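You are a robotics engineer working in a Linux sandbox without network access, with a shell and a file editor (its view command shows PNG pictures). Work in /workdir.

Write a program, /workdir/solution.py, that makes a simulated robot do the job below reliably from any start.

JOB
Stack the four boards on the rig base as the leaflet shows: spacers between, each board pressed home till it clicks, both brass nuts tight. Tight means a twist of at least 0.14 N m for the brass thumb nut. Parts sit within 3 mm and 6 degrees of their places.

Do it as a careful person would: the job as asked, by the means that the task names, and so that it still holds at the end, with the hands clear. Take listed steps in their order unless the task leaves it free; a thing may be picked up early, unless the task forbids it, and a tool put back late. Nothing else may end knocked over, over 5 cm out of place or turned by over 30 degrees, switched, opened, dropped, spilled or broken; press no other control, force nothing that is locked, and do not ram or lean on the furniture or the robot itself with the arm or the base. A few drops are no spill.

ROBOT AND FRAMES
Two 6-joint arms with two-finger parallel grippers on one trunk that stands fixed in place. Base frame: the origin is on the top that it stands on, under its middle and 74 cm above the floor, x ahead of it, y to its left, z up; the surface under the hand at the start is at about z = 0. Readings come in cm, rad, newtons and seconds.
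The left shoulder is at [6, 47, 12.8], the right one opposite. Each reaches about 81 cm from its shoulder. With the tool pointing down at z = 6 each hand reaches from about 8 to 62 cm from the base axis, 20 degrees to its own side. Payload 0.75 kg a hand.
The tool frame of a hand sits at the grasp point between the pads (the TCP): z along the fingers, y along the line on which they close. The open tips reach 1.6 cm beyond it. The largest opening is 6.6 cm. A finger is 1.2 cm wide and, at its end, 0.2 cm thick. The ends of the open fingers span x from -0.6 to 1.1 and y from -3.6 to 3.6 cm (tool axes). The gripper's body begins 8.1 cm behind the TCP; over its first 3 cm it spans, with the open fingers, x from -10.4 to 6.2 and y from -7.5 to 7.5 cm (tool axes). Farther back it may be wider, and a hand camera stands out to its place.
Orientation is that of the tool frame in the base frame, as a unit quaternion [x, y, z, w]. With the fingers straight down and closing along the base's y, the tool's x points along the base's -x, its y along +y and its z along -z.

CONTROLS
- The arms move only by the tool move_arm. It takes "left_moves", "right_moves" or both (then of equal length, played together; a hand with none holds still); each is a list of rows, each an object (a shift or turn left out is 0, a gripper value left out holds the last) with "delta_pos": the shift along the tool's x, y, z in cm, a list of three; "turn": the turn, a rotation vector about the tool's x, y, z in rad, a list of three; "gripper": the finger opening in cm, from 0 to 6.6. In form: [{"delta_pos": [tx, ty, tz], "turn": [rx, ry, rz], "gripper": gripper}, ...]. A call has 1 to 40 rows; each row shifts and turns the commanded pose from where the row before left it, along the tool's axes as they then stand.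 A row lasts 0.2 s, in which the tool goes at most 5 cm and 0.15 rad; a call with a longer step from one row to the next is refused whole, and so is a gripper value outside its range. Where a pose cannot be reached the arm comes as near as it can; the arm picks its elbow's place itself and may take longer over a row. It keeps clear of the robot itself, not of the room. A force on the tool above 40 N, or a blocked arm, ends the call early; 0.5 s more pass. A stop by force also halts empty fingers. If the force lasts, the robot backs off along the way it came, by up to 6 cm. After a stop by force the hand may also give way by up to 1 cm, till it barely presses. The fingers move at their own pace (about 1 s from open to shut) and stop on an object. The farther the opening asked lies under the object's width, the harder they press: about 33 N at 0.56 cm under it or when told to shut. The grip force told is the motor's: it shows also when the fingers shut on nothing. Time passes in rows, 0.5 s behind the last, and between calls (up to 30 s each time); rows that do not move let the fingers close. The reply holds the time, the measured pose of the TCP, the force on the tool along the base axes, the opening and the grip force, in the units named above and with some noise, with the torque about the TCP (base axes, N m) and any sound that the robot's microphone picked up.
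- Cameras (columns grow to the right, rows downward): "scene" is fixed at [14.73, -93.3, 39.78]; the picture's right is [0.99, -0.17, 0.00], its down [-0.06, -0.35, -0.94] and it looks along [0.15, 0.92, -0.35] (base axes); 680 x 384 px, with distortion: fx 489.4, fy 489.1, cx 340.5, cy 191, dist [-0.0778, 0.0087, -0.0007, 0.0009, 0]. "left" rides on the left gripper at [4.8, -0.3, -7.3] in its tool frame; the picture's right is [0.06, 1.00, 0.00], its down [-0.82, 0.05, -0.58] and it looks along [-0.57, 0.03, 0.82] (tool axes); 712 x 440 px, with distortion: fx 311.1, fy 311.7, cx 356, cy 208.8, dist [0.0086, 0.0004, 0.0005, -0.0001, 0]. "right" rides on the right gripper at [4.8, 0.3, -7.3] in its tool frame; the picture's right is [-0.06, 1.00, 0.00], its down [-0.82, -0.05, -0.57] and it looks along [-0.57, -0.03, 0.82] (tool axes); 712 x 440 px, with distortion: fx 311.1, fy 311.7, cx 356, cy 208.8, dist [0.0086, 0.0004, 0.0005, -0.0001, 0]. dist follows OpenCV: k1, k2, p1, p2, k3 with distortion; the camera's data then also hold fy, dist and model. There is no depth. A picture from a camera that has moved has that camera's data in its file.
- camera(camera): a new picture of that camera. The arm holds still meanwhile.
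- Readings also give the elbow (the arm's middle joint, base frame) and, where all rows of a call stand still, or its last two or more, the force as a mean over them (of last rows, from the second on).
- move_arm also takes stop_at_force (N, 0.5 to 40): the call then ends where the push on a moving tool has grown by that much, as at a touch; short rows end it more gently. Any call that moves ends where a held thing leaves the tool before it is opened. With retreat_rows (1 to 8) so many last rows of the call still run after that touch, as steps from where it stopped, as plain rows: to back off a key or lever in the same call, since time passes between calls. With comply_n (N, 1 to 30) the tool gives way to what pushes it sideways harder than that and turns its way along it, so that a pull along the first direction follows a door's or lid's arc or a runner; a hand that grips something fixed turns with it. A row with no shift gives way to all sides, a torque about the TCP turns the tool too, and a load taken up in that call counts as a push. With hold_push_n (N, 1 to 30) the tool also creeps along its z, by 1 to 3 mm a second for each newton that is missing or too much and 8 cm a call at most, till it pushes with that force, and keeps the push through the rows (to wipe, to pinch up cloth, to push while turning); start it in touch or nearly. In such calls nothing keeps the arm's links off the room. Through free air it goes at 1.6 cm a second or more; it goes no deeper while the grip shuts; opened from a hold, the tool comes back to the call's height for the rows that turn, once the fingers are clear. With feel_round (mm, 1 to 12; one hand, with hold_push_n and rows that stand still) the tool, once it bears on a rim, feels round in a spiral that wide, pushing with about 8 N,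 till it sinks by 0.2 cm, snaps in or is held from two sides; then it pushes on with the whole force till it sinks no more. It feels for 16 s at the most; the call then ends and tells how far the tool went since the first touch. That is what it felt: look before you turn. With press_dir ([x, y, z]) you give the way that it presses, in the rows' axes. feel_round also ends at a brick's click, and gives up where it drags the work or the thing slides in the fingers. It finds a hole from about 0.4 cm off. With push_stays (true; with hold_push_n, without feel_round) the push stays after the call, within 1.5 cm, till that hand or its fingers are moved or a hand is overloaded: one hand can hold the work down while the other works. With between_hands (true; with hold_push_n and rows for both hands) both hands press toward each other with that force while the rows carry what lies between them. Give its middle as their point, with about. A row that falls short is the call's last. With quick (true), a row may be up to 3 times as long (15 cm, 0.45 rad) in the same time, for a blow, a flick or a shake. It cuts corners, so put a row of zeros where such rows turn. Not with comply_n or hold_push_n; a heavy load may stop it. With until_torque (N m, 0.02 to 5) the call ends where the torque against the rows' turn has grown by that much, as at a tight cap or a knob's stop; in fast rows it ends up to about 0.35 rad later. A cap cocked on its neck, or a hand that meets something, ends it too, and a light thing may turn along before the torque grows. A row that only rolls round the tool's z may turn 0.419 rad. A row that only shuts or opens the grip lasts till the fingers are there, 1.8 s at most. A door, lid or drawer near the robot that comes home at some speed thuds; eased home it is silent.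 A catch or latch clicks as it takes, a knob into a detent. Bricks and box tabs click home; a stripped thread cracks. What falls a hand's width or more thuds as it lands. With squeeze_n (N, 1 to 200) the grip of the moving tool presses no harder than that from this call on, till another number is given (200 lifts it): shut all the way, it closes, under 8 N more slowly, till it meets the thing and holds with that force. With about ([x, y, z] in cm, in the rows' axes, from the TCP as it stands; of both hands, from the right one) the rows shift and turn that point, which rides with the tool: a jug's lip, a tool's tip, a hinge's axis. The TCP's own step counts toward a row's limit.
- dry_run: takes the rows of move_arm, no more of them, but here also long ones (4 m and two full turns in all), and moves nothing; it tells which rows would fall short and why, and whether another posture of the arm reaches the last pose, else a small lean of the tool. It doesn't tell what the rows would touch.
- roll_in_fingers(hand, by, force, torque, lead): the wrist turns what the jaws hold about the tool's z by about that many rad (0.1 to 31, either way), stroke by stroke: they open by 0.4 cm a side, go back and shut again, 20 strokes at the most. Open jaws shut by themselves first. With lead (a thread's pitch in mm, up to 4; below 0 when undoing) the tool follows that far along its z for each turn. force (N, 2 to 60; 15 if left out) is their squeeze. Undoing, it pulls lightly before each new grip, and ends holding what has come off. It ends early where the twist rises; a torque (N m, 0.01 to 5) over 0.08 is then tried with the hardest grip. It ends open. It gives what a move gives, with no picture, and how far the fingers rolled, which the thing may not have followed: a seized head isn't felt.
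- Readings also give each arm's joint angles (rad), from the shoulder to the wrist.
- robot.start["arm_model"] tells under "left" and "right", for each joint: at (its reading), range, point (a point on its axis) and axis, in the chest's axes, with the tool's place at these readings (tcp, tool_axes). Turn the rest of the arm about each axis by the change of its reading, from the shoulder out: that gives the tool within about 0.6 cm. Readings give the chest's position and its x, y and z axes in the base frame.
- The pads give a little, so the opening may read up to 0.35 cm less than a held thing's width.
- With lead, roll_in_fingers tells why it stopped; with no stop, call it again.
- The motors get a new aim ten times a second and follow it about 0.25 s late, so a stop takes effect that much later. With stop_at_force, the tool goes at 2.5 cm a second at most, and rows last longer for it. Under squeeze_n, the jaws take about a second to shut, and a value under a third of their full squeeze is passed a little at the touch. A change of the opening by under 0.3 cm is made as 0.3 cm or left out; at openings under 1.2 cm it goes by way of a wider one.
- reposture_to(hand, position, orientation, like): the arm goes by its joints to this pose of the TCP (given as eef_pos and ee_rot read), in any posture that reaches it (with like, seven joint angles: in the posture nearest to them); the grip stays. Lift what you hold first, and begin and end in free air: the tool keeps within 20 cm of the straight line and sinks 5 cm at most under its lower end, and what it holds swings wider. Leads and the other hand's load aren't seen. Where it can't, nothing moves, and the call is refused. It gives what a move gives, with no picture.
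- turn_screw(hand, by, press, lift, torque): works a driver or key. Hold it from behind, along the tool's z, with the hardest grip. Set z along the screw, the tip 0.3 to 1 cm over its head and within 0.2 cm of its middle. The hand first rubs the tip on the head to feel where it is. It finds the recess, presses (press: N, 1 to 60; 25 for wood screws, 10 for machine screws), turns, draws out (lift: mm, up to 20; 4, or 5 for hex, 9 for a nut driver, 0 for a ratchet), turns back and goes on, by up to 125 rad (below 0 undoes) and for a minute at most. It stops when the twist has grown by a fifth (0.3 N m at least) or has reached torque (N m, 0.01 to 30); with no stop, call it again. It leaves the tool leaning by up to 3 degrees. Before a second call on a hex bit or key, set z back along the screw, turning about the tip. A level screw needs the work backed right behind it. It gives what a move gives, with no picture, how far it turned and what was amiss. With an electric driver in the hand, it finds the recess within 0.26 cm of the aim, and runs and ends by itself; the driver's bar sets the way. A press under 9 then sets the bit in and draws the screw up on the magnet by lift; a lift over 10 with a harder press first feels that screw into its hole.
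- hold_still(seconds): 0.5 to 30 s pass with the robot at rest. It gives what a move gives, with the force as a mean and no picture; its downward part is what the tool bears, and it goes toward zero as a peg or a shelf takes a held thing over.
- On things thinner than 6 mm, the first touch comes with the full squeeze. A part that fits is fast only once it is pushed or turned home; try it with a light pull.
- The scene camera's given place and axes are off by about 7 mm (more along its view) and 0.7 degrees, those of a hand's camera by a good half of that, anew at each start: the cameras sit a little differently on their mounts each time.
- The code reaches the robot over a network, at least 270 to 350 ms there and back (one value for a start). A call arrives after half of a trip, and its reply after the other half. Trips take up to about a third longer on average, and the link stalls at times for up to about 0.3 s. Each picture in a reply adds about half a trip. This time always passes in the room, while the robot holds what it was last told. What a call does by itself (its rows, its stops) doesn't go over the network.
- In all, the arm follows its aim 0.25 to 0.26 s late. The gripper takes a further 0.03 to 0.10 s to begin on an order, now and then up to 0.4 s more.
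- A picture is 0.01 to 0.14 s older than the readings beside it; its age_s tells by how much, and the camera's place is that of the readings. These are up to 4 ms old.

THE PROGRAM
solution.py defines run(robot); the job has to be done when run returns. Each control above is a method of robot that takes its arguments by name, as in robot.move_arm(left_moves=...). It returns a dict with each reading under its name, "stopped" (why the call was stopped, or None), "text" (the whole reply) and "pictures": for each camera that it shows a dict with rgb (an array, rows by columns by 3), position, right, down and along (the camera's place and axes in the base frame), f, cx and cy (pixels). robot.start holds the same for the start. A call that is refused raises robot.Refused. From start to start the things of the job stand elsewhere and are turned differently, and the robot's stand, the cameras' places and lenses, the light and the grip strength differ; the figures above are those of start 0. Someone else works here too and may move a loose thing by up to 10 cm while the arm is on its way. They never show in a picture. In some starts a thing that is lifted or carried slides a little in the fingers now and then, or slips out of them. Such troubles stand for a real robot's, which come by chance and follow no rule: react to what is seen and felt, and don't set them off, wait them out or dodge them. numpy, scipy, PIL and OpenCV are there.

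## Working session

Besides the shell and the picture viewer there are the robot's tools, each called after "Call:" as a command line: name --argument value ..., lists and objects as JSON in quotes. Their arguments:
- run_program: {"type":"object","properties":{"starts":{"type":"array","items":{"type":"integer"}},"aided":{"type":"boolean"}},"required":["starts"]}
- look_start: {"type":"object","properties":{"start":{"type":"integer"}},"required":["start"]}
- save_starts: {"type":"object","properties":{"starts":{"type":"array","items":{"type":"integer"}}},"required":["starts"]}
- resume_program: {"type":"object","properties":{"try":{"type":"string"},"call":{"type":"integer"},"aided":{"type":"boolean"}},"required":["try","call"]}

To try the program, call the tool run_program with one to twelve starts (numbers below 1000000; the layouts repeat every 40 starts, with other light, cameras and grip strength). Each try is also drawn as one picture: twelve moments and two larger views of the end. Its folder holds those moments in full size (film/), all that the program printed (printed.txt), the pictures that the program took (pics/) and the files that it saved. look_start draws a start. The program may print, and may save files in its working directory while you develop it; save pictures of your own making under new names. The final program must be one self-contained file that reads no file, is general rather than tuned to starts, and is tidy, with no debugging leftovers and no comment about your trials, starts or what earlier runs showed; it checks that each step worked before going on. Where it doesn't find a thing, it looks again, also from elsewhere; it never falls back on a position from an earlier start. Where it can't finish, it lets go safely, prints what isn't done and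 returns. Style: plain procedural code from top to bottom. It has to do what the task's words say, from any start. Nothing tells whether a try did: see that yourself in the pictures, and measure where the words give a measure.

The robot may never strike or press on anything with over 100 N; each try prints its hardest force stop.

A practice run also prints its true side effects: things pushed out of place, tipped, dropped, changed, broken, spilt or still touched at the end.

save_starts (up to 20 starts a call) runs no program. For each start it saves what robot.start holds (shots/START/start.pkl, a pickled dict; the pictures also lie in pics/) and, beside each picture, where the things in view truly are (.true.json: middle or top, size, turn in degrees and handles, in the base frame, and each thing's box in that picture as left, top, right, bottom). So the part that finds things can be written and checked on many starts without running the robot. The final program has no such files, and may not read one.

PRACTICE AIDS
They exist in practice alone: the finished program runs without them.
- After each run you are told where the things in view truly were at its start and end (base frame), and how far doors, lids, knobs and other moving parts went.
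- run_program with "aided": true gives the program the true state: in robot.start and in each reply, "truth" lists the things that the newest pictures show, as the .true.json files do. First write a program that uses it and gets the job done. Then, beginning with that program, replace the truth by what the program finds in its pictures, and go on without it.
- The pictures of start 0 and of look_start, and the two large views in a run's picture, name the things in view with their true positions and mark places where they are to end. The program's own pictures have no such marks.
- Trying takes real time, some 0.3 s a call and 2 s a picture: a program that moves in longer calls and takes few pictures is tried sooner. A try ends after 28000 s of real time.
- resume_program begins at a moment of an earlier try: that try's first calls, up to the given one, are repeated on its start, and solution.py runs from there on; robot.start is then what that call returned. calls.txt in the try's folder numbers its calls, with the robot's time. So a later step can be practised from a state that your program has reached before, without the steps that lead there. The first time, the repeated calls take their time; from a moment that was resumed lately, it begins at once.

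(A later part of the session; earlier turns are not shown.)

```bash
cd /workdir && ls && cat mk.sh && wc -l src/*.py && cat src/a_geom.py
```

```text
an1.py
an2.py
an3.py
ba1.py
ba2.py
ba3.py
ba4.py
ba5.py
base0.py
cal1.py
cal2.py
dev.py
devhook.py
ex1.py
ex2.py
ex3.py
ex4.py
exp
fing.py
geo.py
kin.py
lib0.py
mk.sh
mont.py
pics
plot.py
prof.py
runs
sfm.py
shots
solution.py
src
start0
tab.py
tab2.py
tmp
zoom.py
#!/bin/bash
# mk.sh exp.py : build solution.py = src + dev hooks + experiment
cat /workdir/src/*.py /workdir/devhook.py $1 > /workdir/solution.py; python3 -c "import ast;ast.parse(open('/workdir/solution.py').read())"
  128 src/a_geom.py
  126 src/b_edges.py
  330 src/c_move.py
  104 src/d_find.py
  157 src/e_job.py
  151 src/f_run.py
  996 total
"""Stack four boards with spacers on the rig base and tighten the two brass nuts (right arm, hand camera).

Lengths are in cm. Poses are 4 x 4 matrices. A "read" pose is what the motors report; a "true" pose is
that reading corrected by the calibration, which the program fits to its pictures of the rig.
"""
import cv2
import numpy as np
from scipy.optimize import least_squares
from scipy.spatial.transform import Rotation

# The parts. Their own x points from the short header to the long one, y along the board, z up.
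ORDER = ["green", "red", "blue", "white"]
PLATE_HALF, PLATE_TOP = (4.6, 6.9), 1.2
RIG_HALF, RIG_TOP = (3.4, 5.8), 1.96
SCREW_AT, SCREW_R = (2.945, 5.345, 2.03), 0.226
HOLE_X, HOLE_Y, HOLE_R, RING_R = -0.6, 4.2, 0.285, 0.525
ROD_TOP, THREAD_TOP = 9.6, 9.05
BOARD_HALF, BOARD_THICK, BOARD_LYING, HEADER_HIGH = (2.8, 5.0), 0.16, 1.26, 1.05
ROUND = {"spacer": dict(r=0.6, bore=0.26, high=1.5, hem=0.0), "nut": dict(r=1.27, bore=0.27, high=1.7, hem=0.78)}
LEVEL = ROUND["spacer"]["high"] + BOARD_THICK

# The hand and the arm.
TIP, OPEN = 1.6, 6.6
FINGER = np.array([[0.92, 0, 1.53], [0.92, 0.16, 1.53], [-0.09, 0, 1.53], [2.23, 3.52, -5.5], [-2.9, 0.7, -5.5]])  # its hull
SAFE = 14.0  # at this height the hand and its load clear the rods
JOINTS = [0, 1, 3, 4, 5, 6]
FRICTION = np.array([5, 10, 8, 2, 3, 5]) / 1000  # how far each joint trails its command, in rad
# How large the calibration's numbers may be: joint offsets, the camera's shift and turn on its mount, joint sag.
NUMBER_SPREAD = np.r_[1e-6, 0.012, 0.012, [0.035] * 3, [0.4] * 3, [0.008] * 3, 1e-6, 0.005, 0.005, 0.04, 0.03, 1e-6]
X, Y, Z = np.eye(3)

S = {}  # what is known of this run: readings, calibration, the rig and the parts


class Failed(Exception):
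    """A step that could not be done."""


class Lost(Exception):
    """The part that the hand held has left it."""


# ---------------------------------------------------------------- poses

def rot(vector):
    return cv2.Rodrigues(np.array(vector, float))[0]


def rotvec(matrix):
    skew = np.array([matrix[2, 1] - matrix[1, 2], matrix[0, 2] - matrix[2, 0], matrix[1, 0] - matrix[0, 1]]) / 2
    sine, cosine = np.linalg.norm(skew), (np.trace(matrix) - 1) / 2
    if cosine < -0.99:
        return cv2.Rodrigues(np.ascontiguousarray(matrix))[0].ravel()
    return skew * (np.arctan2(sine, cosine) / sine if sine > 1e-12 else 1.0)


def pose(position=(0, 0, 0), axes=np.eye(3)):
    result = np.eye(4)
    result[:3, :3], result[:3, 3] = axes, position
    return result


def inverse(T):
    return pose(-T[:3, :3].T @ T[:3, 3], T[:3, :3].T)


def carry(T, points):
    return np.asarray(points, float) @ T[:3, :3].T + T[:3, 3]


def nudge(T, step):
    """T shifted by step[:3] and turned about its own origin by step[3:], both along the outer axes."""
    return pose(T[:3, 3] + step[:3], rot(step[3:]) @ T[:3, :3])


def gap(goal, T):
    """The step by which nudge takes T to goal."""
    return np.r_[goal[:3, 3] - T[:3, 3], rotvec(goal[:3, :3] @ T[:3, :3].T)]


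def lifted(T, height):
    return pose(T[:3, 3] + height * Z, T[:3, :3])


def flat(x, y, yaw, z=0.0):
    return pose([x, y, z], rot(yaw * Z))


def yaw_of(T):
    return np.arctan2(T[1, 0], T[0, 0])


def wrap(angle):
    return (angle + np.pi) % (2 * np.pi) - np.pi


def hand(position, yaw=0.0, lean=0.0):
    """A tool pose with the fingers down, the camera looking toward yaw, the fingers leant that way by lean."""
    return pose(position, rot(yaw * Z) @ rot((np.pi - lean) * Y))


# ---------------------------------------------------------------- the arm's model

def chain(q):
    """The joints' axes and points, and the read tool pose, at the six joint angles q."""
    model, T, axes, points = S["arm"], S["chest"], [], []
    for j, angle in zip(JOINTS, q):
        axis, point = np.array(model["axis"][j]) / np.linalg.norm(model["axis"][j]), np.array(model["point"][j])
        axes.append(T[:3, :3] @ axis)
        points.append(carry(T, point))
        turn = rot(axis * (angle - model["at"][j]))
        T = T @ pose(point - turn @ point, turn)
    u, _, vt = np.linalg.svd(np.array(model["tool_axes"]).T)
    return np.array(axes), np.array(points), T @ pose(model["tcp"], u @ vt)


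def jacobian(q):
    axes, points, tool = chain(q)
    return np.vstack([np.cross(axes, tool[:3, 3] - points).T, axes.T])


def link_data(q):
    """The joints' axes and points, and a measure of the torque that the arm's weight puts on each."""
    axes, points, tool = chain(q)
    masses = [(points[2], 0.7, 2), (points[3], 0.6, 3), (carry(tool, [-0.7, 0, -12]), 1.0, 6)]
    load = [sum(mass * np.cross(place - points[j], -Z) @ axes[j] for place, mass, joints in masses if j < joints)
            for j in range(6)]
    return axes, points, np.array(load) / 50
```

```bash
cd /workdir && cat src/b_edges.py && cat devhook.py
```

```text
# ---------------------------------------------------------------- pictures and outlines

def project(view, camera, points):
    local = carry(inverse(camera), points)
    depth = np.maximum(local[..., 2], 0.5)
    x, y = local[..., 0] / depth, local[..., 1] / depth
    k1, k2, p1, p2, k3 = view["dist"]
    r2 = np.minimum(x * x + y * y, 9.0)
    gain = 1 + r2 * (k1 + r2 * (k2 + r2 * k3))
    return np.stack([view["f"] * (x * gain + 2 * p1 * x * y + p2 * (r2 + 2 * x * x)) + view["cx"],
                     view["fy"] * (y * gain + p1 * (r2 + 2 * y * y) + 2 * p2 * x * y) + view["cy"]], -1)


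def sample(image, pixels, method=cv2.INTER_LINEAR):
    pixels = np.atleast_2d(pixels).astype(np.float32)
    pixels = pixels[None] if pixels.ndim == 2 else pixels
    return cv2.remap(image, pixels[..., 0], pixels[..., 1], method)


# An outline has one row for each edge point: place, direction along the edge, direction outward,
# the colour mix that falls outward (zeros: any change of colour), and how far lower the edge shows where
# its side faces the camera.

def side(a, b, outward, mix, count, drop=0.0):
    a, b = np.array(a, float), np.array(b, float)
    rest = np.r_[(b - a) / np.linalg.norm(b - a), outward, mix, drop]
    return np.c_[np.linspace(a, b, count), np.tile(rest, (count, 1))]


def rectangle(half, z, mix, drop=0.0):
    (hx, hy), sides = half, []
    for s in (-1, 1):
        sides.append(side([s * hx, 0.4 - hy, z], [s * hx, hy - 0.4, z], s * X, mix, 28, drop))
        sides.append(side([0.4 - hx, s * hy, z], [hx - 0.4, s * hy, z], s * Y, mix, 18, drop))
    return np.vstack(sides)


def circle(centre, radius, mix, count):
    angle = np.arange(count) * 2 * np.pi / count
    outward = np.c_[np.cos(angle), np.sin(angle), 0 * angle]
    return np.c_[centre + radius * outward, np.cross(Z, outward), outward, np.tile(np.r_[mix, 0], (count, 1))]


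GREY = np.ones(3) / 3
COLOUR_MIX = {"green": [-0.7, 0.7, 0], "red": [0.7, -0.7, 0], "blue": [-0.7, 0, 0.7], "white": GREY}
RING_MIX = {"green": [0.8, 0.2, 0], "red": [0, 0.8, 0.2], "blue": [0.7, 0.3, -0.3], "white": [0.5, 0.5, -1.2]}


def rig_outline():
    screws = [circle(np.multiply(SCREW_AT, [sx, sy, 1]), SCREW_R, GREY, 10) for sx in (-1, 1) for sy in (-1, 1)]
    return np.vstack([rectangle(RIG_HALF, RIG_TOP, -GREY, 0.07), rectangle(PLATE_HALF, PLATE_TOP, GREY, 0.09)] + screws)


def board_outline(colour):
    edge = rectangle(BOARD_HALF, 0, COLOUR_MIX[colour], 0.025)
    beside_header = (np.abs(edge[:, 6]) > 0.5) & (np.abs(edge[:, 1]) < np.where(edge[:, 0] > 0, 2.8, 1.5))
    rings = [circle([HOLE_X, s * HOLE_Y, 0], RING_R, RING_MIX[colour], 20) for s in (-1, 1)]
    holes = [circle([HOLE_X, s * HOLE_Y, 0], HOLE_R, -GREY, 10) for s in (-1, 1)]
    return np.vstack([edge[~beside_header]] + rings + holes)


def round_outline(kind):
    top = ROUND[kind]["high"] * Z
    return np.vstack([circle(top, ROUND[kind]["r"], np.zeros(3), 36), circle(top, ROUND[kind]["bore"], -GREY, 12)])


def find_edges(view, camera, outline, place, reach):
    """Seek each outline point across its edge. Gives the points (in the outline's frame), their pixels,
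    the edges' normals in the picture, and how many points were in view."""
    points = outline[:, :3].copy()
    facing = ((carry(inverse(place), camera[:3, 3]) - points) * outline[:, 6:9]).sum(1) > 0
    points[:, 2] -= facing * outline[:, 12]
    eye = inverse(place) @ camera
    pixel = project(view, eye, points)
    along = project(view, eye, points + 0.01 * outline[:, 3:6]) - pixel
    along /= np.linalg.norm(along, axis=1)[:, None] + 1e-12
    normal = along[:, ::-1] * [1, -1]
    normal *= np.sign((normal * (project(view, eye, points + 0.01 * outline[:, 6:9]) - pixel)).sum(1))[:, None]
    offsets = np.arange(-reach - 1, reach + 1.01, 0.25)
    track = pixel[:, None] + normal[:, None] * offsets[:, None]
    profile = sum(sample(view["rgb"], track + k * along[:, None], cv2.INTER_CUBIC) for k in (-1, 0, 1)) / 3
    change, mix = profile[:, :-6] - profile[:, 6:], outline[:, None, 9:12]
    fall = np.where(mix.any(2), (change * mix).sum(2), np.linalg.norm(change, axis=2))
    best = fall[:, 1:-1].argmax(1) + 1
    before, peak, after = (fall[np.arange(len(fall)), best + k] for k in (-1, 0, 1))
    offset = offsets[best + 3] + 0.25 * np.clip((before - after) / (2 * (before - 2 * peak + after) - 1e-6), -1, 1)
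    found = pixel + normal * offset[:, None]
    in_view = sample(view["clear"], pixel, cv2.INTER_NEAREST)[0] > 0
    good = in_view & (sample(view["clear"], found, cv2.INTER_NEAREST)[0] > 0) & (peak > 7) & (peak >= np.maximum(before, after))
    return points[good], found[good], normal[good], in_view.sum()


def fit_outline(view, camera, outline, place, slack, reaches):
    """Move an outline from place till it lies on the picture's edges; slack tells how far (cm, rad) it may
    go along and about each axis. Gives its pose, the share of its visible points that fit, their number, and
    the root of the information that the picture holds on a nudge of that pose."""
    slack = np.r_[np.maximum(slack, 1e-5), 0.3]
    state = np.zeros(7)  # the nudge, and by how many pixels bright areas bleed outward
    for reach in reaches:
        points, found, normal, in_view = find_edges(view, camera, outline, nudge(place, state[:6]), reach)
        if len(points) < 8:
            return place, 0.0, 0, np.zeros((6, 6))
        bleed = edge_signs(outline, points)

        def misses(step):
            moved = carry(nudge(place, step[:6]), points)
            return ((project(view, camera, moved) - found) * normal).sum(1) + bleed * step[6]

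        for _ in range(4):
            miss = misses(state)
            slope = np.stack([(misses(state + 1e-4 * e) - miss) / 1e-4 for e in np.eye(7)], 1)
            weight = 1 / (1 + (miss / (0.1 + reach / 5)) ** 2) ** 2 / 0.5 ** 2
            normal_matrix = slope.T @ (slope * weight[:, None])
            state = state - np.linalg.solve(normal_matrix + np.diag(slack ** -2), slope.T @ (miss * weight) + state / slack ** 2)
    fitting = int((np.abs(misses(state)) < 0.8).sum())
    normal_matrix[6, 6] += slack[6] ** -2
    information = normal_matrix[:6, :6] - np.outer(normal_matrix[:6, 6], normal_matrix[6, :6]) / normal_matrix[6, 6]
    values, vectors = np.linalg.eigh(information)
    return nudge(place, state[:6]), fitting / max(in_view, 1), fitting, (vectors * np.sqrt(np.maximum(values, 0))).T


def edge_signs(outline, points):
    nearest = np.abs(points[:, None, :2] - outline[None, :, :2]).sum(2).argmin(1)
    return np.clip(outline[nearest, 9:12].sum(1), -1, 1)

# ---- development hooks (never part of the final file)
import pickle, time, traceback, copy
np.set_printoptions(suppress=True, linewidth=200, precision=2)
class Spy:
    def __init__(self, robot):
        self._r = robot; self.start = robot.start; self.Refused = robot.Refused; self.n = 0; self.truth = robot.start.get('truth')
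    def __getattr__(self, name):
        def call(**k):
            r = getattr(self._r, name)(**k)
            if name != 'dry_run': self.n += 1
            if isinstance(r, dict):
                if r.get('truth'): self.truth = r['truth']
                dump('call', self.n, name, k, {a: b for a, b in r.items() if a != 'pictures'})
                if r.get('heard') or r.get('stopped'): LOG('  !', self.n, name, r.get('heard'), (r.get('stopped') or '')[:110], r.get('right_opening'))
            return r
        return call
def dump(*a):
    with open('log.pkl', 'ab') as f: pickle.dump(a, f)
def LOG(*a):
    with open('trace.txt', 'a') as f: print(*a, file=f)
def fmt(x):
    if isinstance(x, np.ndarray) and x.shape == (6,): return str((x * [10, 10, 10, 57, 57, 57]).round(1))
    if isinstance(x, (float, np.floating)): return '%.2f' % x
    return str(x)
def trace(tag, *a):
    r = S['reply']; LOG('  ', ROBOT.n, tag, *map(fmt, a), *([] if tag in ('rig', 'load', 'board', 'nut') else ['F', r['right_wrist_force'], 'Tz', r['right_ft_torque'][2]]))
_look = look
def look(robot):
    v = _look(robot); w = dict(v); w['rgb'] = cv2.imencode('.png', v['rgb'].astype(np.uint8))[1]; w.pop('clear')
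    dump('view', robot.n, w, S.get('tag'), {k: v for k, v in S.items() if k not in ('reply', 'sightings')}); return v
def snap(robot):
    dump('state', robot.n, {k: v for k, v in S.items() if k != 'reply'})
def tie(robot):
    t = truths(robot, 'rig base')
    if t: t = t[0]; S['own'] = S['rig'] @ inverse(flat(*t['centre'][:2], np.radians(t['yaw'] + 90)))
def own(p): return carry(S['own'], p)
def truths(robot, name): return [t for t in robot.truth or [] if t['name'] == name]
def tagged(name):
    f = globals()[name]
    def g(robot, *a, **k):
        old = S.get('tag'); S['tag'] = name
        if name == 'survey' and 'own' not in S: tie(robot)
        if name.startswith('put_') or name == 'tighten': snap(robot); LOG(robot.n, name, *a, 't', S['reply']['clock'])
        try: return f(robot, *a, **k)
        finally: S['tag'] = old
    globals()[name] = g
for _n in ('calibrate', 'survey', 'pick', 'thread', 'put_spacer', 'put_board', 'put_nut', 'tighten'): tagged(_n)
def restore(robot, run, n):
    global ROBOT
    robot = ROBOT = Spy(robot); robot.n = n; S.update(load=None, clicks=0)
    with open(f'/workdir/runs/{run}/log.pkl', 'rb') as f:
        while True:
            try: e = pickle.load(f)
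            except EOFError: break
            if e[1] > n: break
            if e[0] == 'state': S.update(e[2])
            if e[0] == 'view': S.update(e[4])
            if e[0] == 'call' and 'right_eef_pos' in e[4]: last = e[4]
            if e[0] == 'call' and e[4].get('truth'): robot.truth = e[4]['truth']
    note(last); S.setdefault('aim', S['q'].copy()); snap(robot); return robot
_run = run
def run(robot):
    global ROBOT
    robot = ROBOT = Spy(robot)
    try: _run(robot)
    except Exception: LOG(traceback.format_exc()); print(traceback.format_exc()[-300:])
    snap(robot); LOG('end', robot.n)
```

```bash
cd /workdir && cat src/c_move.py
```

```text
# ---------------------------------------------------------------- moving

def correction(links, numbers):
    """The pose that takes a read tool pose to the true one: each joint has an offset and sags under its load."""
    T = np.eye(4)
    for axis, point, angle in zip(links[0], links[1], numbers[:6] + numbers[12:] * links[2]):
        turn = rot(axis * angle)
        T = T @ pose(point - turn @ point, turn)
    return T


def read_pose(reply, arm):
    return pose(reply[arm + "_eef_pos"], Rotation.from_quat(reply[arm + "_ee_rot"]).as_matrix())


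def note(reply):
    S["reply"], S["opening"], S["read"] = reply, reply["right_opening"], read_pose(reply, "right")
    S["q"] = np.array(reply["right_joint angles"])[JOINTS]
    S["links"] = link_data(S["q"])
    S["clicks"] += "snap" in reply.get("heard", "")
    return reply


def tool():
    return correction(S["links"], S["numbers"]) @ S["read"]


def polar(T):
    """Bearing and distance from the shoulder, height, and the hand's yaw as the wrist can reach it."""
    dx, dy = T[:2, 3] - S["shoulder"][:2]
    bearing = np.arctan2(dy, dx)
    return np.array([bearing, np.hypot(dx, dy), T[2, 3], bearing + wrap(np.arctan2(-T[0, 1], T[1, 1]) - bearing)])


def joints_for(goal):
    """The joint readings at which the tool truly stands at goal, or None if it is out of reach."""
    bearing, _, _, yaw = polar(goal)
    q, limits = np.array([bearing, 0.3, 1.4, 0, 1.6, bearing - yaw]), np.array(S["arm"]["range"])[JOINTS]
    for _ in range(25):
        miss = gap(goal, correction(link_data(q), S["numbers"]) @ chain(q)[2])
        if np.abs(miss).max() < 1e-3:
            return q if (q > limits[:, 0] + 0.08).all() and (q < limits[:, 1] - 0.08).all() and q[2] > 0.3 else None
        step = np.linalg.lstsq(jacobian(q), miss, rcond=None)[0]
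        q = q + step / max(1, 2 * np.abs(step).max())
    return None


def within_reach(goal):
    """The goal, leant outward about the fingertips as little as it takes to reach it."""
    bearing = polar(goal)[0]
    for lean in np.arange(0, 0.9, 0.08):
        leant = nudge(goal, np.r_[0, 0, 0, lean * np.sin(bearing), -lean * np.cos(bearing), 0])
        if joints_for(leant) is not None:
            return leant
    raise Failed("a place is out of reach")


def sweep(start, end, pace):
    """Poses from start to end, round the shoulder, at most pace cm apart and eased in and out."""
    a, b = polar(start), polar(end)
    upright = rot(-a[3] * Z) @ start[:3, :3]
    tilt = rotvec(rot(-b[3] * Z) @ end[:3, :3] @ upright.T)
    length = np.linalg.norm((b - a)[:3] * [max(a[1], b[1]), 1, 1])
    count = int(1.3 * max(length / pace, (abs(b[3] - a[3]) + np.linalg.norm(tilt)) / 0.14)) + 1
    poses = []
    for t in np.arange(1, count + 1) / count:
        t -= 0.28 * np.sin(2 * np.pi * t) / (2 * np.pi)
        bearing, distance, height, yaw = a + t * (b - a)
        place = S["shoulder"][:2] + distance * np.array([np.cos(bearing), np.sin(bearing)])
        poses.append(pose([*place, height], rot(yaw * Z) @ rot(t * tilt) @ upright))
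    return poses


def rows_along(poses):
    steps = [inverse(a) @ b for a, b in zip(poses, poses[1:])]
    return [{"delta_pos": step[:3, 3].tolist(), "turn": rotvec(step[:3, :3]).tolist()} for step in steps]


def holds(kind):
    return -0.45 < S["opening"] - 2 * (ROUND[kind]["r"] if kind in ROUND else BOARD_HALF[0]) < 0.2


def move(robot, rows, **options):
    reply = note(robot.move_arm(right_moves=rows, **options))
    if reply["stopped"]:
        S["aim"] = S["q"] + FRICTION * [0, 1, 0, 0, 0, 0]  # the command is now the measured pose, below which the arm sags
    if S["load"] and not holds(S["load"]):
        S["load"] = None
        raise Lost()
    return reply


def trail():
    """How far each joint still lags behind the angle at which it would come to rest."""
    return np.clip(S["aim"] - S["q"], -FRICTION, FRICTION)


def travel(robot, goals, pace=4.0, opening=None):
    """Go through these true poses, to within a centimetre or so."""
    path, q, lag = [S["read"]], S["q"], trail()
    for goal in goals:
        before, q = q, joints_for(goal)
        if q is None:
            raise Failed("a place is out of reach")
        lag = np.clip(lag + q - before, -FRICTION, FRICTION)
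        path += sweep(path[-1], inverse(correction(link_data(q), S["numbers"])) @ goal, pace)
    rows = rows_along(path) + [{}]
    if opening is not None:
        rows[0]["gripper"] = opening
    for first in range(0, len(rows), 40):
        reply = move(robot, rows[first:first + 40])
        if reply["stopped"] or "out of reach" in reply["text"]:
            return False
    S["aim"] = S["q"] + lag
    return True


def fly(robot, goal, opening=None):
    """Go to a true pose by way of a height at which the hand and its load clear the rods."""
    for _ in range(2):
        way = [within_reach(lifted(T, SAFE - T[2, 3])) for T in (tool(), goal) if T[2, 3] < SAFE - 0.5]
        if travel(robot, way + [goal], opening=opening):
            return
    raise Failed("the arm was stopped on its way")


def creep(robot, goal, pace=1.5, **options):
    """A short, straight move to a true pose, with allowance for the friction in each joint that turns about."""
    before, slopes = S["q"], jacobian(S["q"])
    ahead = link_data(before + np.clip(np.linalg.solve(slopes, gap(goal, tool())), -0.4, 0.4))
    step = gap(inverse(correction(ahead, S["numbers"])) @ goal, S["read"])
    change = np.linalg.solve(slopes, step)
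    lag = np.where(np.abs(change) > 0.0006, np.sign(change) * FRICTION, trail())
    step = step + slopes @ (lag - trail())
    count = int(max(np.linalg.norm(step[:3]) / pace, np.linalg.norm(step[3:]) / 0.08)) + 1
    reply = move(robot, rows_along([nudge(S["read"], step * k / count) for k in range(count + 1)]) + [{}], **options)
    if not reply["stopped"]:
        S["aim"] = lag + np.where((S["q"] - before) * np.sign(change) > 0.002, S["q"], before + change)
    return reply


def settle(robot, goal, within, tries=5):
    """Creep to a true pose till the hand is that near to it sideways."""
    for _ in range(tries):
        miss = gap(goal, tool())
        if np.hypot(*miss[:2]) < within and abs(miss[2]) < 0.15:
            return
        creep(robot, goal)


def press_down(robot, force, rows=3, **options):
    """Sink straight down till the hand pushes with this force."""
    return move(robot, [{}] * rows, hold_push_n=force, press_dir=(-S["read"][2, :3]).tolist(), **options)


def set_fingers(robot, opening):
    S["load"] = None
    return move(robot, [{"gripper": opening}])


def park_left_arm(robot):
    for _ in range(3):
        here = read_pose(S["reply"], "left")
        if here[1, 3] > 33:
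            return
        aside = gap(hand([28, 42, max(here[2, 3], 23)]), here)
        note(robot.move_arm(left_moves=rows_along([nudge(here, aside * t) for t in np.linspace(0, 1, 22)])))
    raise Failed("the left arm could not be moved aside")


# ---------------------------------------------------------------- looking

def true_camera(view, numbers):
    return correction(view["links"], numbers) @ view["given"] @ inverse(S["mount"]) @ nudge(S["mount"], numbers[6:12])


def clear_of_fingers(view, margin):
    clear = np.zeros(view["rgb"].shape[:2], np.uint8)
    clear[4:-4, 4:-4] = 1
    for s in (-1, 1):
        corners = project(view, nudge(S["mount"], S["numbers"][6:12]), (FINGER + view["opening"] / 2 * Y) * [1, s, 1])
        hull = cv2.convexHull(np.vstack([corners, [view["cx"] + s * 1500, 1500]]).astype(np.int32))
        cv2.fillConvexPoly(clear, hull, 0)
        cv2.polylines(clear, [hull], True, 0, 2 * margin)
    return clear


def look(robot):
    view = dict(robot.camera(camera="right")["pictures"]["right"])
    u, _, vt = np.linalg.svd(np.stack([view["right"], view["down"], view["along"]], 1))
    view.update(rgb=view["rgb"].astype(np.float32), given=pose(view["position"], u @ vt), links=S["links"],
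                opening=S["opening"])
    S.setdefault("mount", inverse(S["read"]) @ view["given"])
    view["camera"] = true_camera(view, S["numbers"])
    view["tool"] = correction(S["links"], S["numbers"]) @ view["given"] @ inverse(S["mount"])
    view["clear"] = clear_of_fingers(view, 5 if S["calibrated"] else 22)
    return view


def top_view(view, height, scale, centre=None, half=30.0):
    """The picture as seen from straight above on the plane at this height, with scale px to the cm.
    Gives it (rows along x, columns along y), where it is valid, and the x and y of its first pixel."""
    camera = view["camera"]
    centre = camera[:2, 3] + 0.35 * half * camera[:2, 2] if centre is None else np.array(centre[:2])
    steps = np.arange(-half, half, 1 / scale)
    grid = np.stack(np.meshgrid(centre[0] + steps, centre[1] + steps, [height], indexing="ij"), -1)[:, :, 0]
    pixels, rays = project(view, camera, grid), grid - camera[:3, 3]
    steep = -rays[..., 2] > 0.62 * np.linalg.norm(rays, axis=-1)
    valid = (sample(view["clear"], pixels, cv2.INTER_NEAREST) > 0) & steep & (rays @ camera[:3, 2] > 1)
    return sample(view["rgb"], pixels), valid, centre - half


def peaks(score, count, spacing):
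    tops = np.argwhere((score >= cv2.dilate(score, np.ones((spacing, spacing)))) & (score > 0))
    return tops[np.argsort(-score[tuple(tops.T)])[:count]]


def box_filter(image, half, yaw, scale):
    """The mean of the image over a rectangle of this half size (cm) and yaw, about each pixel."""
    n = int(np.hypot(*half) * scale) + 1
    x, y = np.mgrid[-n:n + 1, -n:n + 1] / scale
    along, across = x * np.cos(yaw) + y * np.sin(yaw), y * np.cos(yaw) - x * np.sin(yaw)
    kernel = ((np.abs(along) <= half[0]) & (np.abs(across) <= half[1])).astype(np.float32)
    return cv2.filter2D(image, -1, kernel / kernel.sum(), borderType=cv2.BORDER_CONSTANT)


def seek_rectangle(image, valid, corner, scale, half, rim, count):
    """The likeliest places (x, y, yaw) of a rectangle in which the image is higher than in a rim round it."""
    both, wide = np.dstack([image * valid, valid]).astype(np.float32), np.add(half, rim)
    share, yaws, scores = np.prod(half) / np.prod(wide), np.radians(np.arange(-90, 90, 10)), []
    for yaw in yaws:
        inner = box_filter(both, half, yaw, scale)
        outer = (box_filter(both, wide, yaw, scale) - share * inner) / (1 - share)
        contrast = inner[..., 0] / (inner[..., 1] + 0.02) - outer[..., 0] / (outer[..., 1] + 0.02)
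        scores.append(contrast * np.clip(2 * np.minimum(inner[..., 1], outer[..., 1]) - 0.7, 0, 1))
    best = np.max(scores, 0).astype(np.float32)
    return [(*(corner + top / scale), yaws[np.argmax([s[tuple(top)] for s in scores])])
            for top in peaks(best, count, int(4 * scale) + 1)]


# ---------------------------------------------------------------- the rig and the calibration

def looking_at(place, height, yaw, lean=0.0, ahead=0.38):
    """The hand pose at this height whose camera sees the place at an angle ahead of the fingers' direction."""
    T = hand([0, 0, height], yaw, lean)
    eye, ray = carry(T, [4.8, 0, -7.3]), T[:3, :3] @ [-np.sin(ahead), 0, np.cos(ahead)]
    T[:2, 3] = (place - eye - ray * (place[2] - eye[2]) / ray[2])[:2]
    return T


def find_rig(view):
    """The black board in its pale frame, without help from the calibration."""
    image, valid, corner = top_view(view, RIG_TOP, 4)
    fits = [fit_outline(view, view["camera"], rig_outline(), flat(x, y, yaw + turn), [1, 1, 1.5, 0.05, 0.05, 0.1],
                        (10, 7, 5, 3, 2, 2))
            for x, y, yaw in seek_rectangle(-image.max(2), valid, corner, 4, RIG_HALF, 1.0, 3) for turn in (-0.06, 0.06)]
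    return max((fit for fit in fits if fit[1] > 0.6 and fit[2] > 90), key=lambda fit: fit[2], default=None)


def add_sighting(view, fit, kind):
    """Keep a fit for the calibration. The rig stands in one place; of a board only height and tilt are known."""
    arm = np.eye(6)
    arm[:3, 3:] = -np.cross(np.eye(3), fit[0][:3, 3] - view["camera"][:3, 3])
    spread = np.linalg.inv(fit[3].T @ fit[3] + 1e-3 * np.eye(6)) + arm @ np.diag([0.02 ** 2] * 3 + [0.0008 ** 2] * 3) @ arm.T
    spread += np.diag(np.square([0, 0, 0.02, 0.005, 0.005, 0] if kind == "rig" else [10, 10, 0.05, 0.008, 0.008, 1]))
    S["sightings"].append(dict(links=view["links"], given=view["given"], seen=inverse(view["camera"]) @ fit[0], kind=kind,
                               weight=np.linalg.cholesky(np.linalg.inv(spread)).T))


def fit_calibration():
    def misses(unknowns):
        rows = [unknowns[:18] / NUMBER_SPREAD]
        for sighting in S["sightings"]:
            seen = true_camera(sighting, unknowns[:18]) @ sighting["seen"]
            known = flat(*unknowns[18:]) if sighting["kind"] == "rig" else flat(*seen[:2, 3], yaw_of(seen), BOARD_LYING)
            rows.append(sighting["weight"] @ gap(seen, known))
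        return np.concatenate(rows)

    start = np.r_[S["numbers"], S["rig"][:2, 3], yaw_of(S["rig"])]
    best = least_squares(misses, start, loss="soft_l1", x_scale=np.r_[NUMBER_SPREAD, 0.3, 0.3, 0.02], max_nfev=15).x
    S["numbers"], S["rig"] = best[:18], flat(*best[18:])


def calibrate(robot):
    """Find the rig, then look at it from all sides and fit the joints' offsets and the camera's place."""
    for x, y in [(33, -20), (33, -8), (33, -32), (42, -20), (24, -20), (42, -8), (42, -32), (24, -8), (24, -32), (33, 4)]:
        fly(robot, within_reach(looking_at(np.array([x, y, 0.0]), 24, 0, ahead=0.3)), OPEN)
        note(robot.hold_still(seconds=4))
        view = look(robot)
        fit = find_rig(view)
        if fit:
            break
    else:
        raise Failed("the rig base was not found")
    S["rig"], views = flat(*fit[0][:2, 3], yaw_of(fit[0])), [view]
    add_sighting(view, fit, "rig")
    fit_calibration()
    for height, yaw, lean in [(15, 0, 0), (14, 0.1, 0.45), (14, -0.8, 0.2), (14, -1.6, 0.4), (14, -1.6, -0.2), (14, 0, -0.4),
                              (14, 0.8, 0), (14, 1.6, 0.5), (14, 1.6, -0.1), (14, 2.6, 0), (14, 1.6, -0.5), (26, 0.8, -0.1)]:
        goal = looking_at(carry(S["rig"], RIG_TOP * Z), height, yaw, lean)
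        if joints_for(goal) is None:
            continue
        fly(robot, goal)
        view = look(robot)
        views.append(view)
        fit = fit_outline(view, view["camera"], rig_outline(), S["rig"], [0.7, 0.7, 0.7, 0.04, 0.04, 0.05], (12, 8, 5, 3, 2, 2))
        fit = fit if fit[1] > 0.6 and fit[2] > 60 else find_rig(view)
        if fit:
            fit = (nudge(fit[0], np.r_[0, 0, 0, 0, 0, np.pi]), *fit[1:]) if fit[0][:3, 0] @ S["rig"][:3, 0] < 0 else fit
            add_sighting(view, fit, "rig")
            fit_calibration()
    if len(S["sightings"]) < 6:
        raise Failed("the rig base was not seen well enough")
    S["calibrated"] = True
    for view in views:
        view["camera"] = true_camera(view, S["numbers"])
        view["clear"] = clear_of_fingers(view, 5)
    return views


def begin(robot):
    start = robot.start
    S.clear()
    S.update(arm=start["arm_model"]["right"], chest=pose(np.round(start["chest position"], 1), np.array(start["chest axes"]).T),
             numbers=np.zeros(18), sightings=[], calibrated=False, parts=[], level=0, load=None, clicks=0)
    S["shoulder"] = carry(S["chest"], S["arm"]["point"][1])
    note(start)
    S["aim"] = S["q"]
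```

```bash
cd /workdir && cat src/d_find.py
```

```text
# ---------------------------------------------------------------- finding the loose parts

def round_about(image, radius):
    """The image as seen from each pixel in eight directions, radius px away."""
    shifts = [np.float32([[1, 0, radius * np.cos(a)], [0, 1, radius * np.sin(a)]]) for a in np.arange(8) * np.pi / 4]
    return np.stack([cv2.warpAffine(image, shift, image.shape[1::-1], borderMode=cv2.BORDER_REPLICATE) for shift in shifts])


def seek_holes(view, height, centre, half):
    """The x and y of the darkest small holes at this height, and how dark each is against its rim."""
    scale = 10
    image, valid, corner = top_view(view, height, scale, centre, half)
    image = cv2.GaussianBlur(np.log(image[..., :2].mean(2) + 12), (0, 0), 1.0)
    depth = (np.sort(round_about(image, 0.44 * scale), 0)[:3].mean(0) - image) * cv2.erode(valid.astype(np.uint8), np.ones((11, 11)))
    tops = peaks(depth - 0.08, 70, scale + 1)
    return corner + tops / scale, depth[tuple(tops.T)]


def colours_at(view, points):
    pixels = project(view, view["camera"], points)
    return sample(view["rgb"], pixels)[0][sample(view["clear"], pixels, cv2.INTER_NEAREST)[0] > 0]


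def seek_round(view, kind, centre=None, half=26.0):
    """Spacers or nuts that stand on the table: a list of (pose, how well it fits)."""
    size, found = ROUND[kind], []
    for (x, y), depth in zip(*seek_holes(view, size["high"], centre, half)):
        face, beyond = (np.log(12 + colours_at(view, circle([x, y, size["high"]], size["r"] + d, GREY, 12)[:, :3]))
                        for d in (-0.17, 0.2))
        if min(len(face), len(beyond)) < 12:
            continue
        golden, paler = np.median(face[:, 0] - face[:, 2]), np.sort((face - beyond)[:, 2])
        if kind == "spacer":
            rim = 2 * paler[5] * (golden < 0.55)
        else:
            rim = np.sort(np.linalg.norm(face - beyond, axis=1))[3] * (golden > 0.6 or paler[3] > 0.15)
        if rim > 0.08:
            place, share, _, _ = fit_outline(view, view["camera"], round_outline(kind), flat(x, y, 0),
                                             [0.2, 0.2, 0, 0, 0, 0], (3, 2, 1.5))
            if share > 0.45:
                found.append((place, share * np.sqrt(min(depth, 4 * rim) * min(depth, rim))))
    return found


def colour_of(view, board):
    """The colour of a board at this pose, or None if its face there is not of one colour."""
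    spots = colours_at(view, carry(board, [[x, y, 0] for x in (-1.6, 0.3, 2.4) for y in (-4.6, -3.4, 3.4, 4.6)]))
    names = ["white" if rgb.min() > 0.55 * rgb.max() else ["red", "green", "blue"][rgb.argmax()] for rgb in spots if rgb.max() > 35]
    return next((name for name in ORDER if names.count(name) >= 7), None)


def seek_boards(view, centre=None, half=26.0):
    """The boards that lie on the table, found by their two holes: a fit for each colour in view."""
    holes, fits = seek_holes(view, BOARD_LYING, centre, half)[0], {}
    for a, b in np.argwhere(np.abs(np.linalg.norm(holes[:, None] - holes, axis=2) - 2 * HOLE_Y) < 0.25):
        dx, dy = holes[b] - holes[a]
        place = flat(*(holes[a] + holes[b]) / 2, np.arctan2(-dx, dy), BOARD_LYING) @ pose(-HOLE_X * X)
        colour = None if on_rig(place) else colour_of(view, place)
        if colour:
            fit = fit_outline(view, view["camera"], board_outline(colour), place, [0.2, 0.2, 0.15, 0.01, 0.01, 0.03], (5, 3, 2, 2))
            if fit[1] > 0.75 and fit[2] > max(70, fits[colour][2] if colour in fits else 0):
                fits[colour] = fit
    return fits


def on_rig(place):
    return (np.abs(carry(inverse(S["rig"]), place[:3, 3])[:2]) < PLATE_HALF).all()


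def note_parts(view, centre=None, half=26.0):
    """Enter what this picture shows on the table in the list of loose parts, and give those entries."""
    seen = [dict(kind=colour, place=flat(*fit[0][:2, 3], yaw_of(fit[0]), BOARD_LYING), score=1.0, fit=fit)
            for colour, fit in seek_boards(view, centre, half).items() if colour not in ORDER[:S["level"]]]
    S["parts"] = [part for part in S["parts"] if part["kind"] not in [board["kind"] for board in seen]] + seen
    for kind in ROUND:
        for place, score in seek_round(view, kind, centre, half):
            if score > (0.27 if centre is None else 0.12) and not on_rig(place):
                seen.append(dict(kind=kind, place=place, score=score))
                S["parts"] = [part for part in S["parts"] if part["kind"] != kind or apart(part, place) > 0.5] + seen[-1:]
    covers = [part for part in S["parts"] if part["kind"] != "spacer"]
    S["parts"] = [part for part in S["parts"] if part["kind"] in ORDER or
                  all(apart(cover, part["place"]) > 0 for cover in covers if cover["kind"] != part["kind"])]
    return [part for part in seen if any(part is kept for kept in S["parts"])]


def apart(part, place):
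    """How far a place lies outside a part's footprint."""
    x, y, _ = np.abs(carry(inverse(part["place"]), place[:3, 3]))
    if part["kind"] in ROUND:
        return np.hypot(x, y) - ROUND[part["kind"]]["r"]
    half = PLATE_HALF if part["kind"] == "rig" else BOARD_HALF
    return max(x - half[0], y - half[1])


def survey(robot, wanted):
    """Look over the table till so many of each kind are known."""
    for x, y in [(24, -34), (24, -8), (15, -30), (15, -8), (33, -4), (33, -36), (41, -6), (41, -36),
                 (22, -52), (32, -54), (24, 8), (14, 6), (34, 6), (8, -20), (42, -50)]:
        if all(sum(part["kind"] == kind for part in S["parts"]) >= count for kind, count in wanted.items()):
            return
        fly(robot, within_reach(looking_at(np.array([x, y, 1.5]), 24, 0, ahead=0.17)), OPEN)
        note_parts(look(robot))
```

```bash
cd /workdir && cat src/e_job.py
```

```text
# ---------------------------------------------------------------- picking up

def grip_of(kind):
    """Where a part is taken: a point in the tool's frame, the same in the part's, and the fingers' opening."""
    if kind == "spacer":
        return np.array([0.45, 0, 0.95]), 1.0 * Z, 2.5
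    if kind == "nut":
        return np.array([0.4, 0, 0.9]), 1.25 * Z, 3.8
    return np.array([0.4, 0, 0.9]), -0.08 * Z, OPEN


def grasp_pose(part, yaw, lean):
    in_tool, in_part, _ = grip_of(part["kind"])
    return hand(carry(part["place"], in_part), yaw, lean) @ pose(-in_tool)


def close_look(part, yaw, lean):
    """The hand pose from which a part is measured just before it is taken."""
    height, ahead = (7.0, 0.2) if part["kind"] in ROUND else (8.0, 0.42)
    return looking_at(carry(part["place"], grip_of(part["kind"])[1]), height, yaw, lean, ahead)


def finger_room(part, yaw):
    """How far the open fingertips stay from the part's neighbours."""
    others = [other for other in S["parts"] if other is not part] + [dict(kind="rig", place=S["rig"])]
    reach = grip_of(part["kind"])[2] / 2
    spots = [flat(*part["place"][:2, 3], yaw) @ pose([x, s * (reach + y), 0]) for s in (-1, 1) for x in (-0.8, 0.8) for y in (0, 0.9)]
    return min(apart(other, spot) for other in others for spot in spots)


def hand_room(T, opening):
    """How far the fingers, the gripper's body and its camera stay from the stack and its rods."""
    finger = np.concatenate([np.linspace(FINGER[0], [x, 3.6, -5.5], 5) for x in (-2.9, 0, 2.3)]) + opening / 2 * Y
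    body = [[x, y, -8.1] for x in (-2.9, 2.4) for y in (0, 2.5, 5, 7.5)] + [[6.2, 1, -6.8], [4, 1, -6.8], [-7, 2.5, -10], [-10.4, 2.5, -10]]
    points = carry(inverse(S["rig"]) @ T, np.concatenate([np.vstack([finger, body]) * [1, s, 1] for s in (-1, 1)]))
    top = ROD_TOP + (1.2 if S["level"] == len(ORDER) else 0)
    return (np.abs(points) - [*RIG_HALF, top]).max(1).min()


def choose_grasp(part):
    """The hand's yaw and lean for a part: upright if it can reach, and clear of the neighbours and the stack."""
    bearing, opening = polar(part["place"])[0], grip_of(part["kind"])[2]
    if part["kind"] in ROUND:
        yaws = bearing + np.arange(-2.6, 2.61, 0.2)
    else:
        yaws = yaw_of(part["place"]) + np.array([1, -1]) * np.pi / 2
    options = []
    for yaw in yaws:
        crowding = 8 * max(0, 0.7 - finger_room(part, yaw)) + 0.2 * abs(wrap(yaw - bearing))
        for lean in np.arange(-0.3, 0.71, 0.1):
            room = min(hand_room(T(part, yaw, lean), opening) for T in (grasp_pose, close_look))
            options.append((crowding + 4 * max(0, 1.2 - room) + 6 * abs(lean), yaw, lean))
    for _, yaw, lean in sorted(options):
        grasp = grasp_pose(part, yaw, lean)
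        if all(joints_for(lifted(grasp, height)) is not None for height in (0, 2.5)):
            return yaw, lean
    raise Failed(f"the {part['kind']} lies out of reach")


def next_part(robot, kind):
    survey(robot, {kind: 1})
    known = [part for part in S["parts"] if part["kind"] == kind]
    if not known:
        raise Failed(f"no {kind} was found")
    boards = [part for part in S["parts"] if part["kind"] in ORDER]
    return min(known, key=lambda part: (part["score"] < 0.4, min([apart(board, part["place"]) for board in boards], default=0)))


def forget(part):
    S["parts"] = [other for other in S["parts"] if other is not part]


def pick(robot, kind):
    """Take a part of this kind from the table. Gives its pose in the tool's frame."""
    opening = grip_of(kind)[2]
    for _ in range(8):
        part = next_part(robot, kind)
        yaw, lean = choose_grasp(part)
        fly(robot, within_reach(close_look(part, yaw, lean)), opening)
        view = look(robot)
        forget(part)
        near = [other for other in note_parts(view, part["place"][:3, 3], 12) if other["kind"] == kind and apart(other, part["place"]) < 0]
        if not near:
            continue
        part = near[0]
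        if kind in ORDER:
            yaw = min(yaw_of(part["place"]) + np.array([1, -1]) * np.pi / 2, key=lambda other: abs(wrap(other - yaw)))
        grasp = grasp_pose(part, yaw, lean)
        above = lifted(grasp, 1.6 if kind in ROUND else 2.2)
        travel(robot, [lifted(above, 0.3)])
        settle(robot, above, 0.1)
        creep(robot, grasp, 0.8, stop_at_force=25)
        settle(robot, grasp, 0.15, 1)
        set_fingers(robot, 0)
        if holds(kind):
            forget(part)
            S["load"] = kind
            held = inverse(tool()) @ (flat(*part["place"][:2, 3], yaw) if kind in ROUND else part["place"])
            held[1, 3] = 0
            creep(robot, lifted(tool(), 2.5))
            return held
        set_fingers(robot, opening)
        creep(robot, above)
    raise Failed(f"the {kind} could not be picked up")


# ---------------------------------------------------------------- the rig and the load, seen together

def hide(view, corners):
    cv2.fillConvexPoly(view["clear"], cv2.convexHull(project(view, view["camera"], corners).astype(np.int32)), 0)


def box(half, low, high):
    return np.array([[x * half[0], y * half[1], z] for x in (-1, 1) for y in (-1, 1) for z in (low, high)])


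def track_rig(view, held=None):
    """Fit the rig anew, for it is light and shifts. Tells whether it was seen."""
    view = dict(view, clear=view["clear"].copy())
    if S["level"]:
        hide(view, carry(S["rig"], box(np.add(BOARD_HALF, 0.1), RIG_TOP + LEVEL - 0.3, RIG_TOP + S["level"] * LEVEL + 0.5)))
    if S["load"]:
        size = ROUND.get(S["load"])
        hull = box([size["r"]] * 2, 0, size["high"]) if size else box(np.add(BOARD_HALF, 0.15), -1.2, HEADER_HIGH)
        hide(view, carry(view["tool"] @ held, hull))
    fits = [fit_outline(view, view["camera"], rig_outline(), S["rig"], [0.5, 0.5, 0.1, 0, 0, 0.06], reaches)
            for reaches in ((4, 3, 2, 2), (14, 9, 6, 4, 3, 2, 2))]
    place, share, count, _ = max(fits, key=lambda fit: fit[2])
    trace("rig", share, count, gap(place, S["rig"]))
    if share > 0.6 and count > 30:
        S["rig"] = flat(*place[:2, 3], yaw_of(place))
    return share > 0.6 and count > 30


def held_outline(kind, eye):
    """The edges of a spacer or nut that show between the fingers to a camera at eye."""
    size = ROUND[kind]
    rim, hem = (circle(z * Z, size["r"], np.zeros(3), 48) for z in (size["high"], size["hem"]))
    facing = rim[:, 6:8] @ eye[:2] / np.linalg.norm(eye[:2])
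    bore = circle(size["high"] * Z, size["bore"], np.zeros(3), 12)
    return np.vstack([rim[np.abs(facing) > 0.55], hem[facing > 0.55], bore[:12 * (kind == "nut")]])


def track_load(view, held):
    """Fit the held part anew, for it may slide in the fingers. Gives its pose in the tool's frame."""
    camera, kind = inverse(view["tool"]) @ view["camera"], S["load"]
    if kind in ORDER:
        fits = [fit_outline(view, camera, board_outline(kind), held, [0.5, 0.1, 0.3, 0.04, 0.15, 0.04], (14, 9, 6, 4, 3, 2, 2))]
    else:
        outline = held_outline(kind, carry(inverse(held), camera[:3, 3]))
        fits = [fit_outline(view, camera, outline, pose(shift * X) @ held, [0.3, 0.1, 0.05, 0.01, 0.03, 0], (4, 3, 2, 2))
                for shift in np.arange(-0.6, 0.61, 0.15)]
    place, share, count, _ = max(fits, key=lambda fit: fit[2])
    trace("load", share, count, gap(place, held))
    return place if share > 0.5 else held
```

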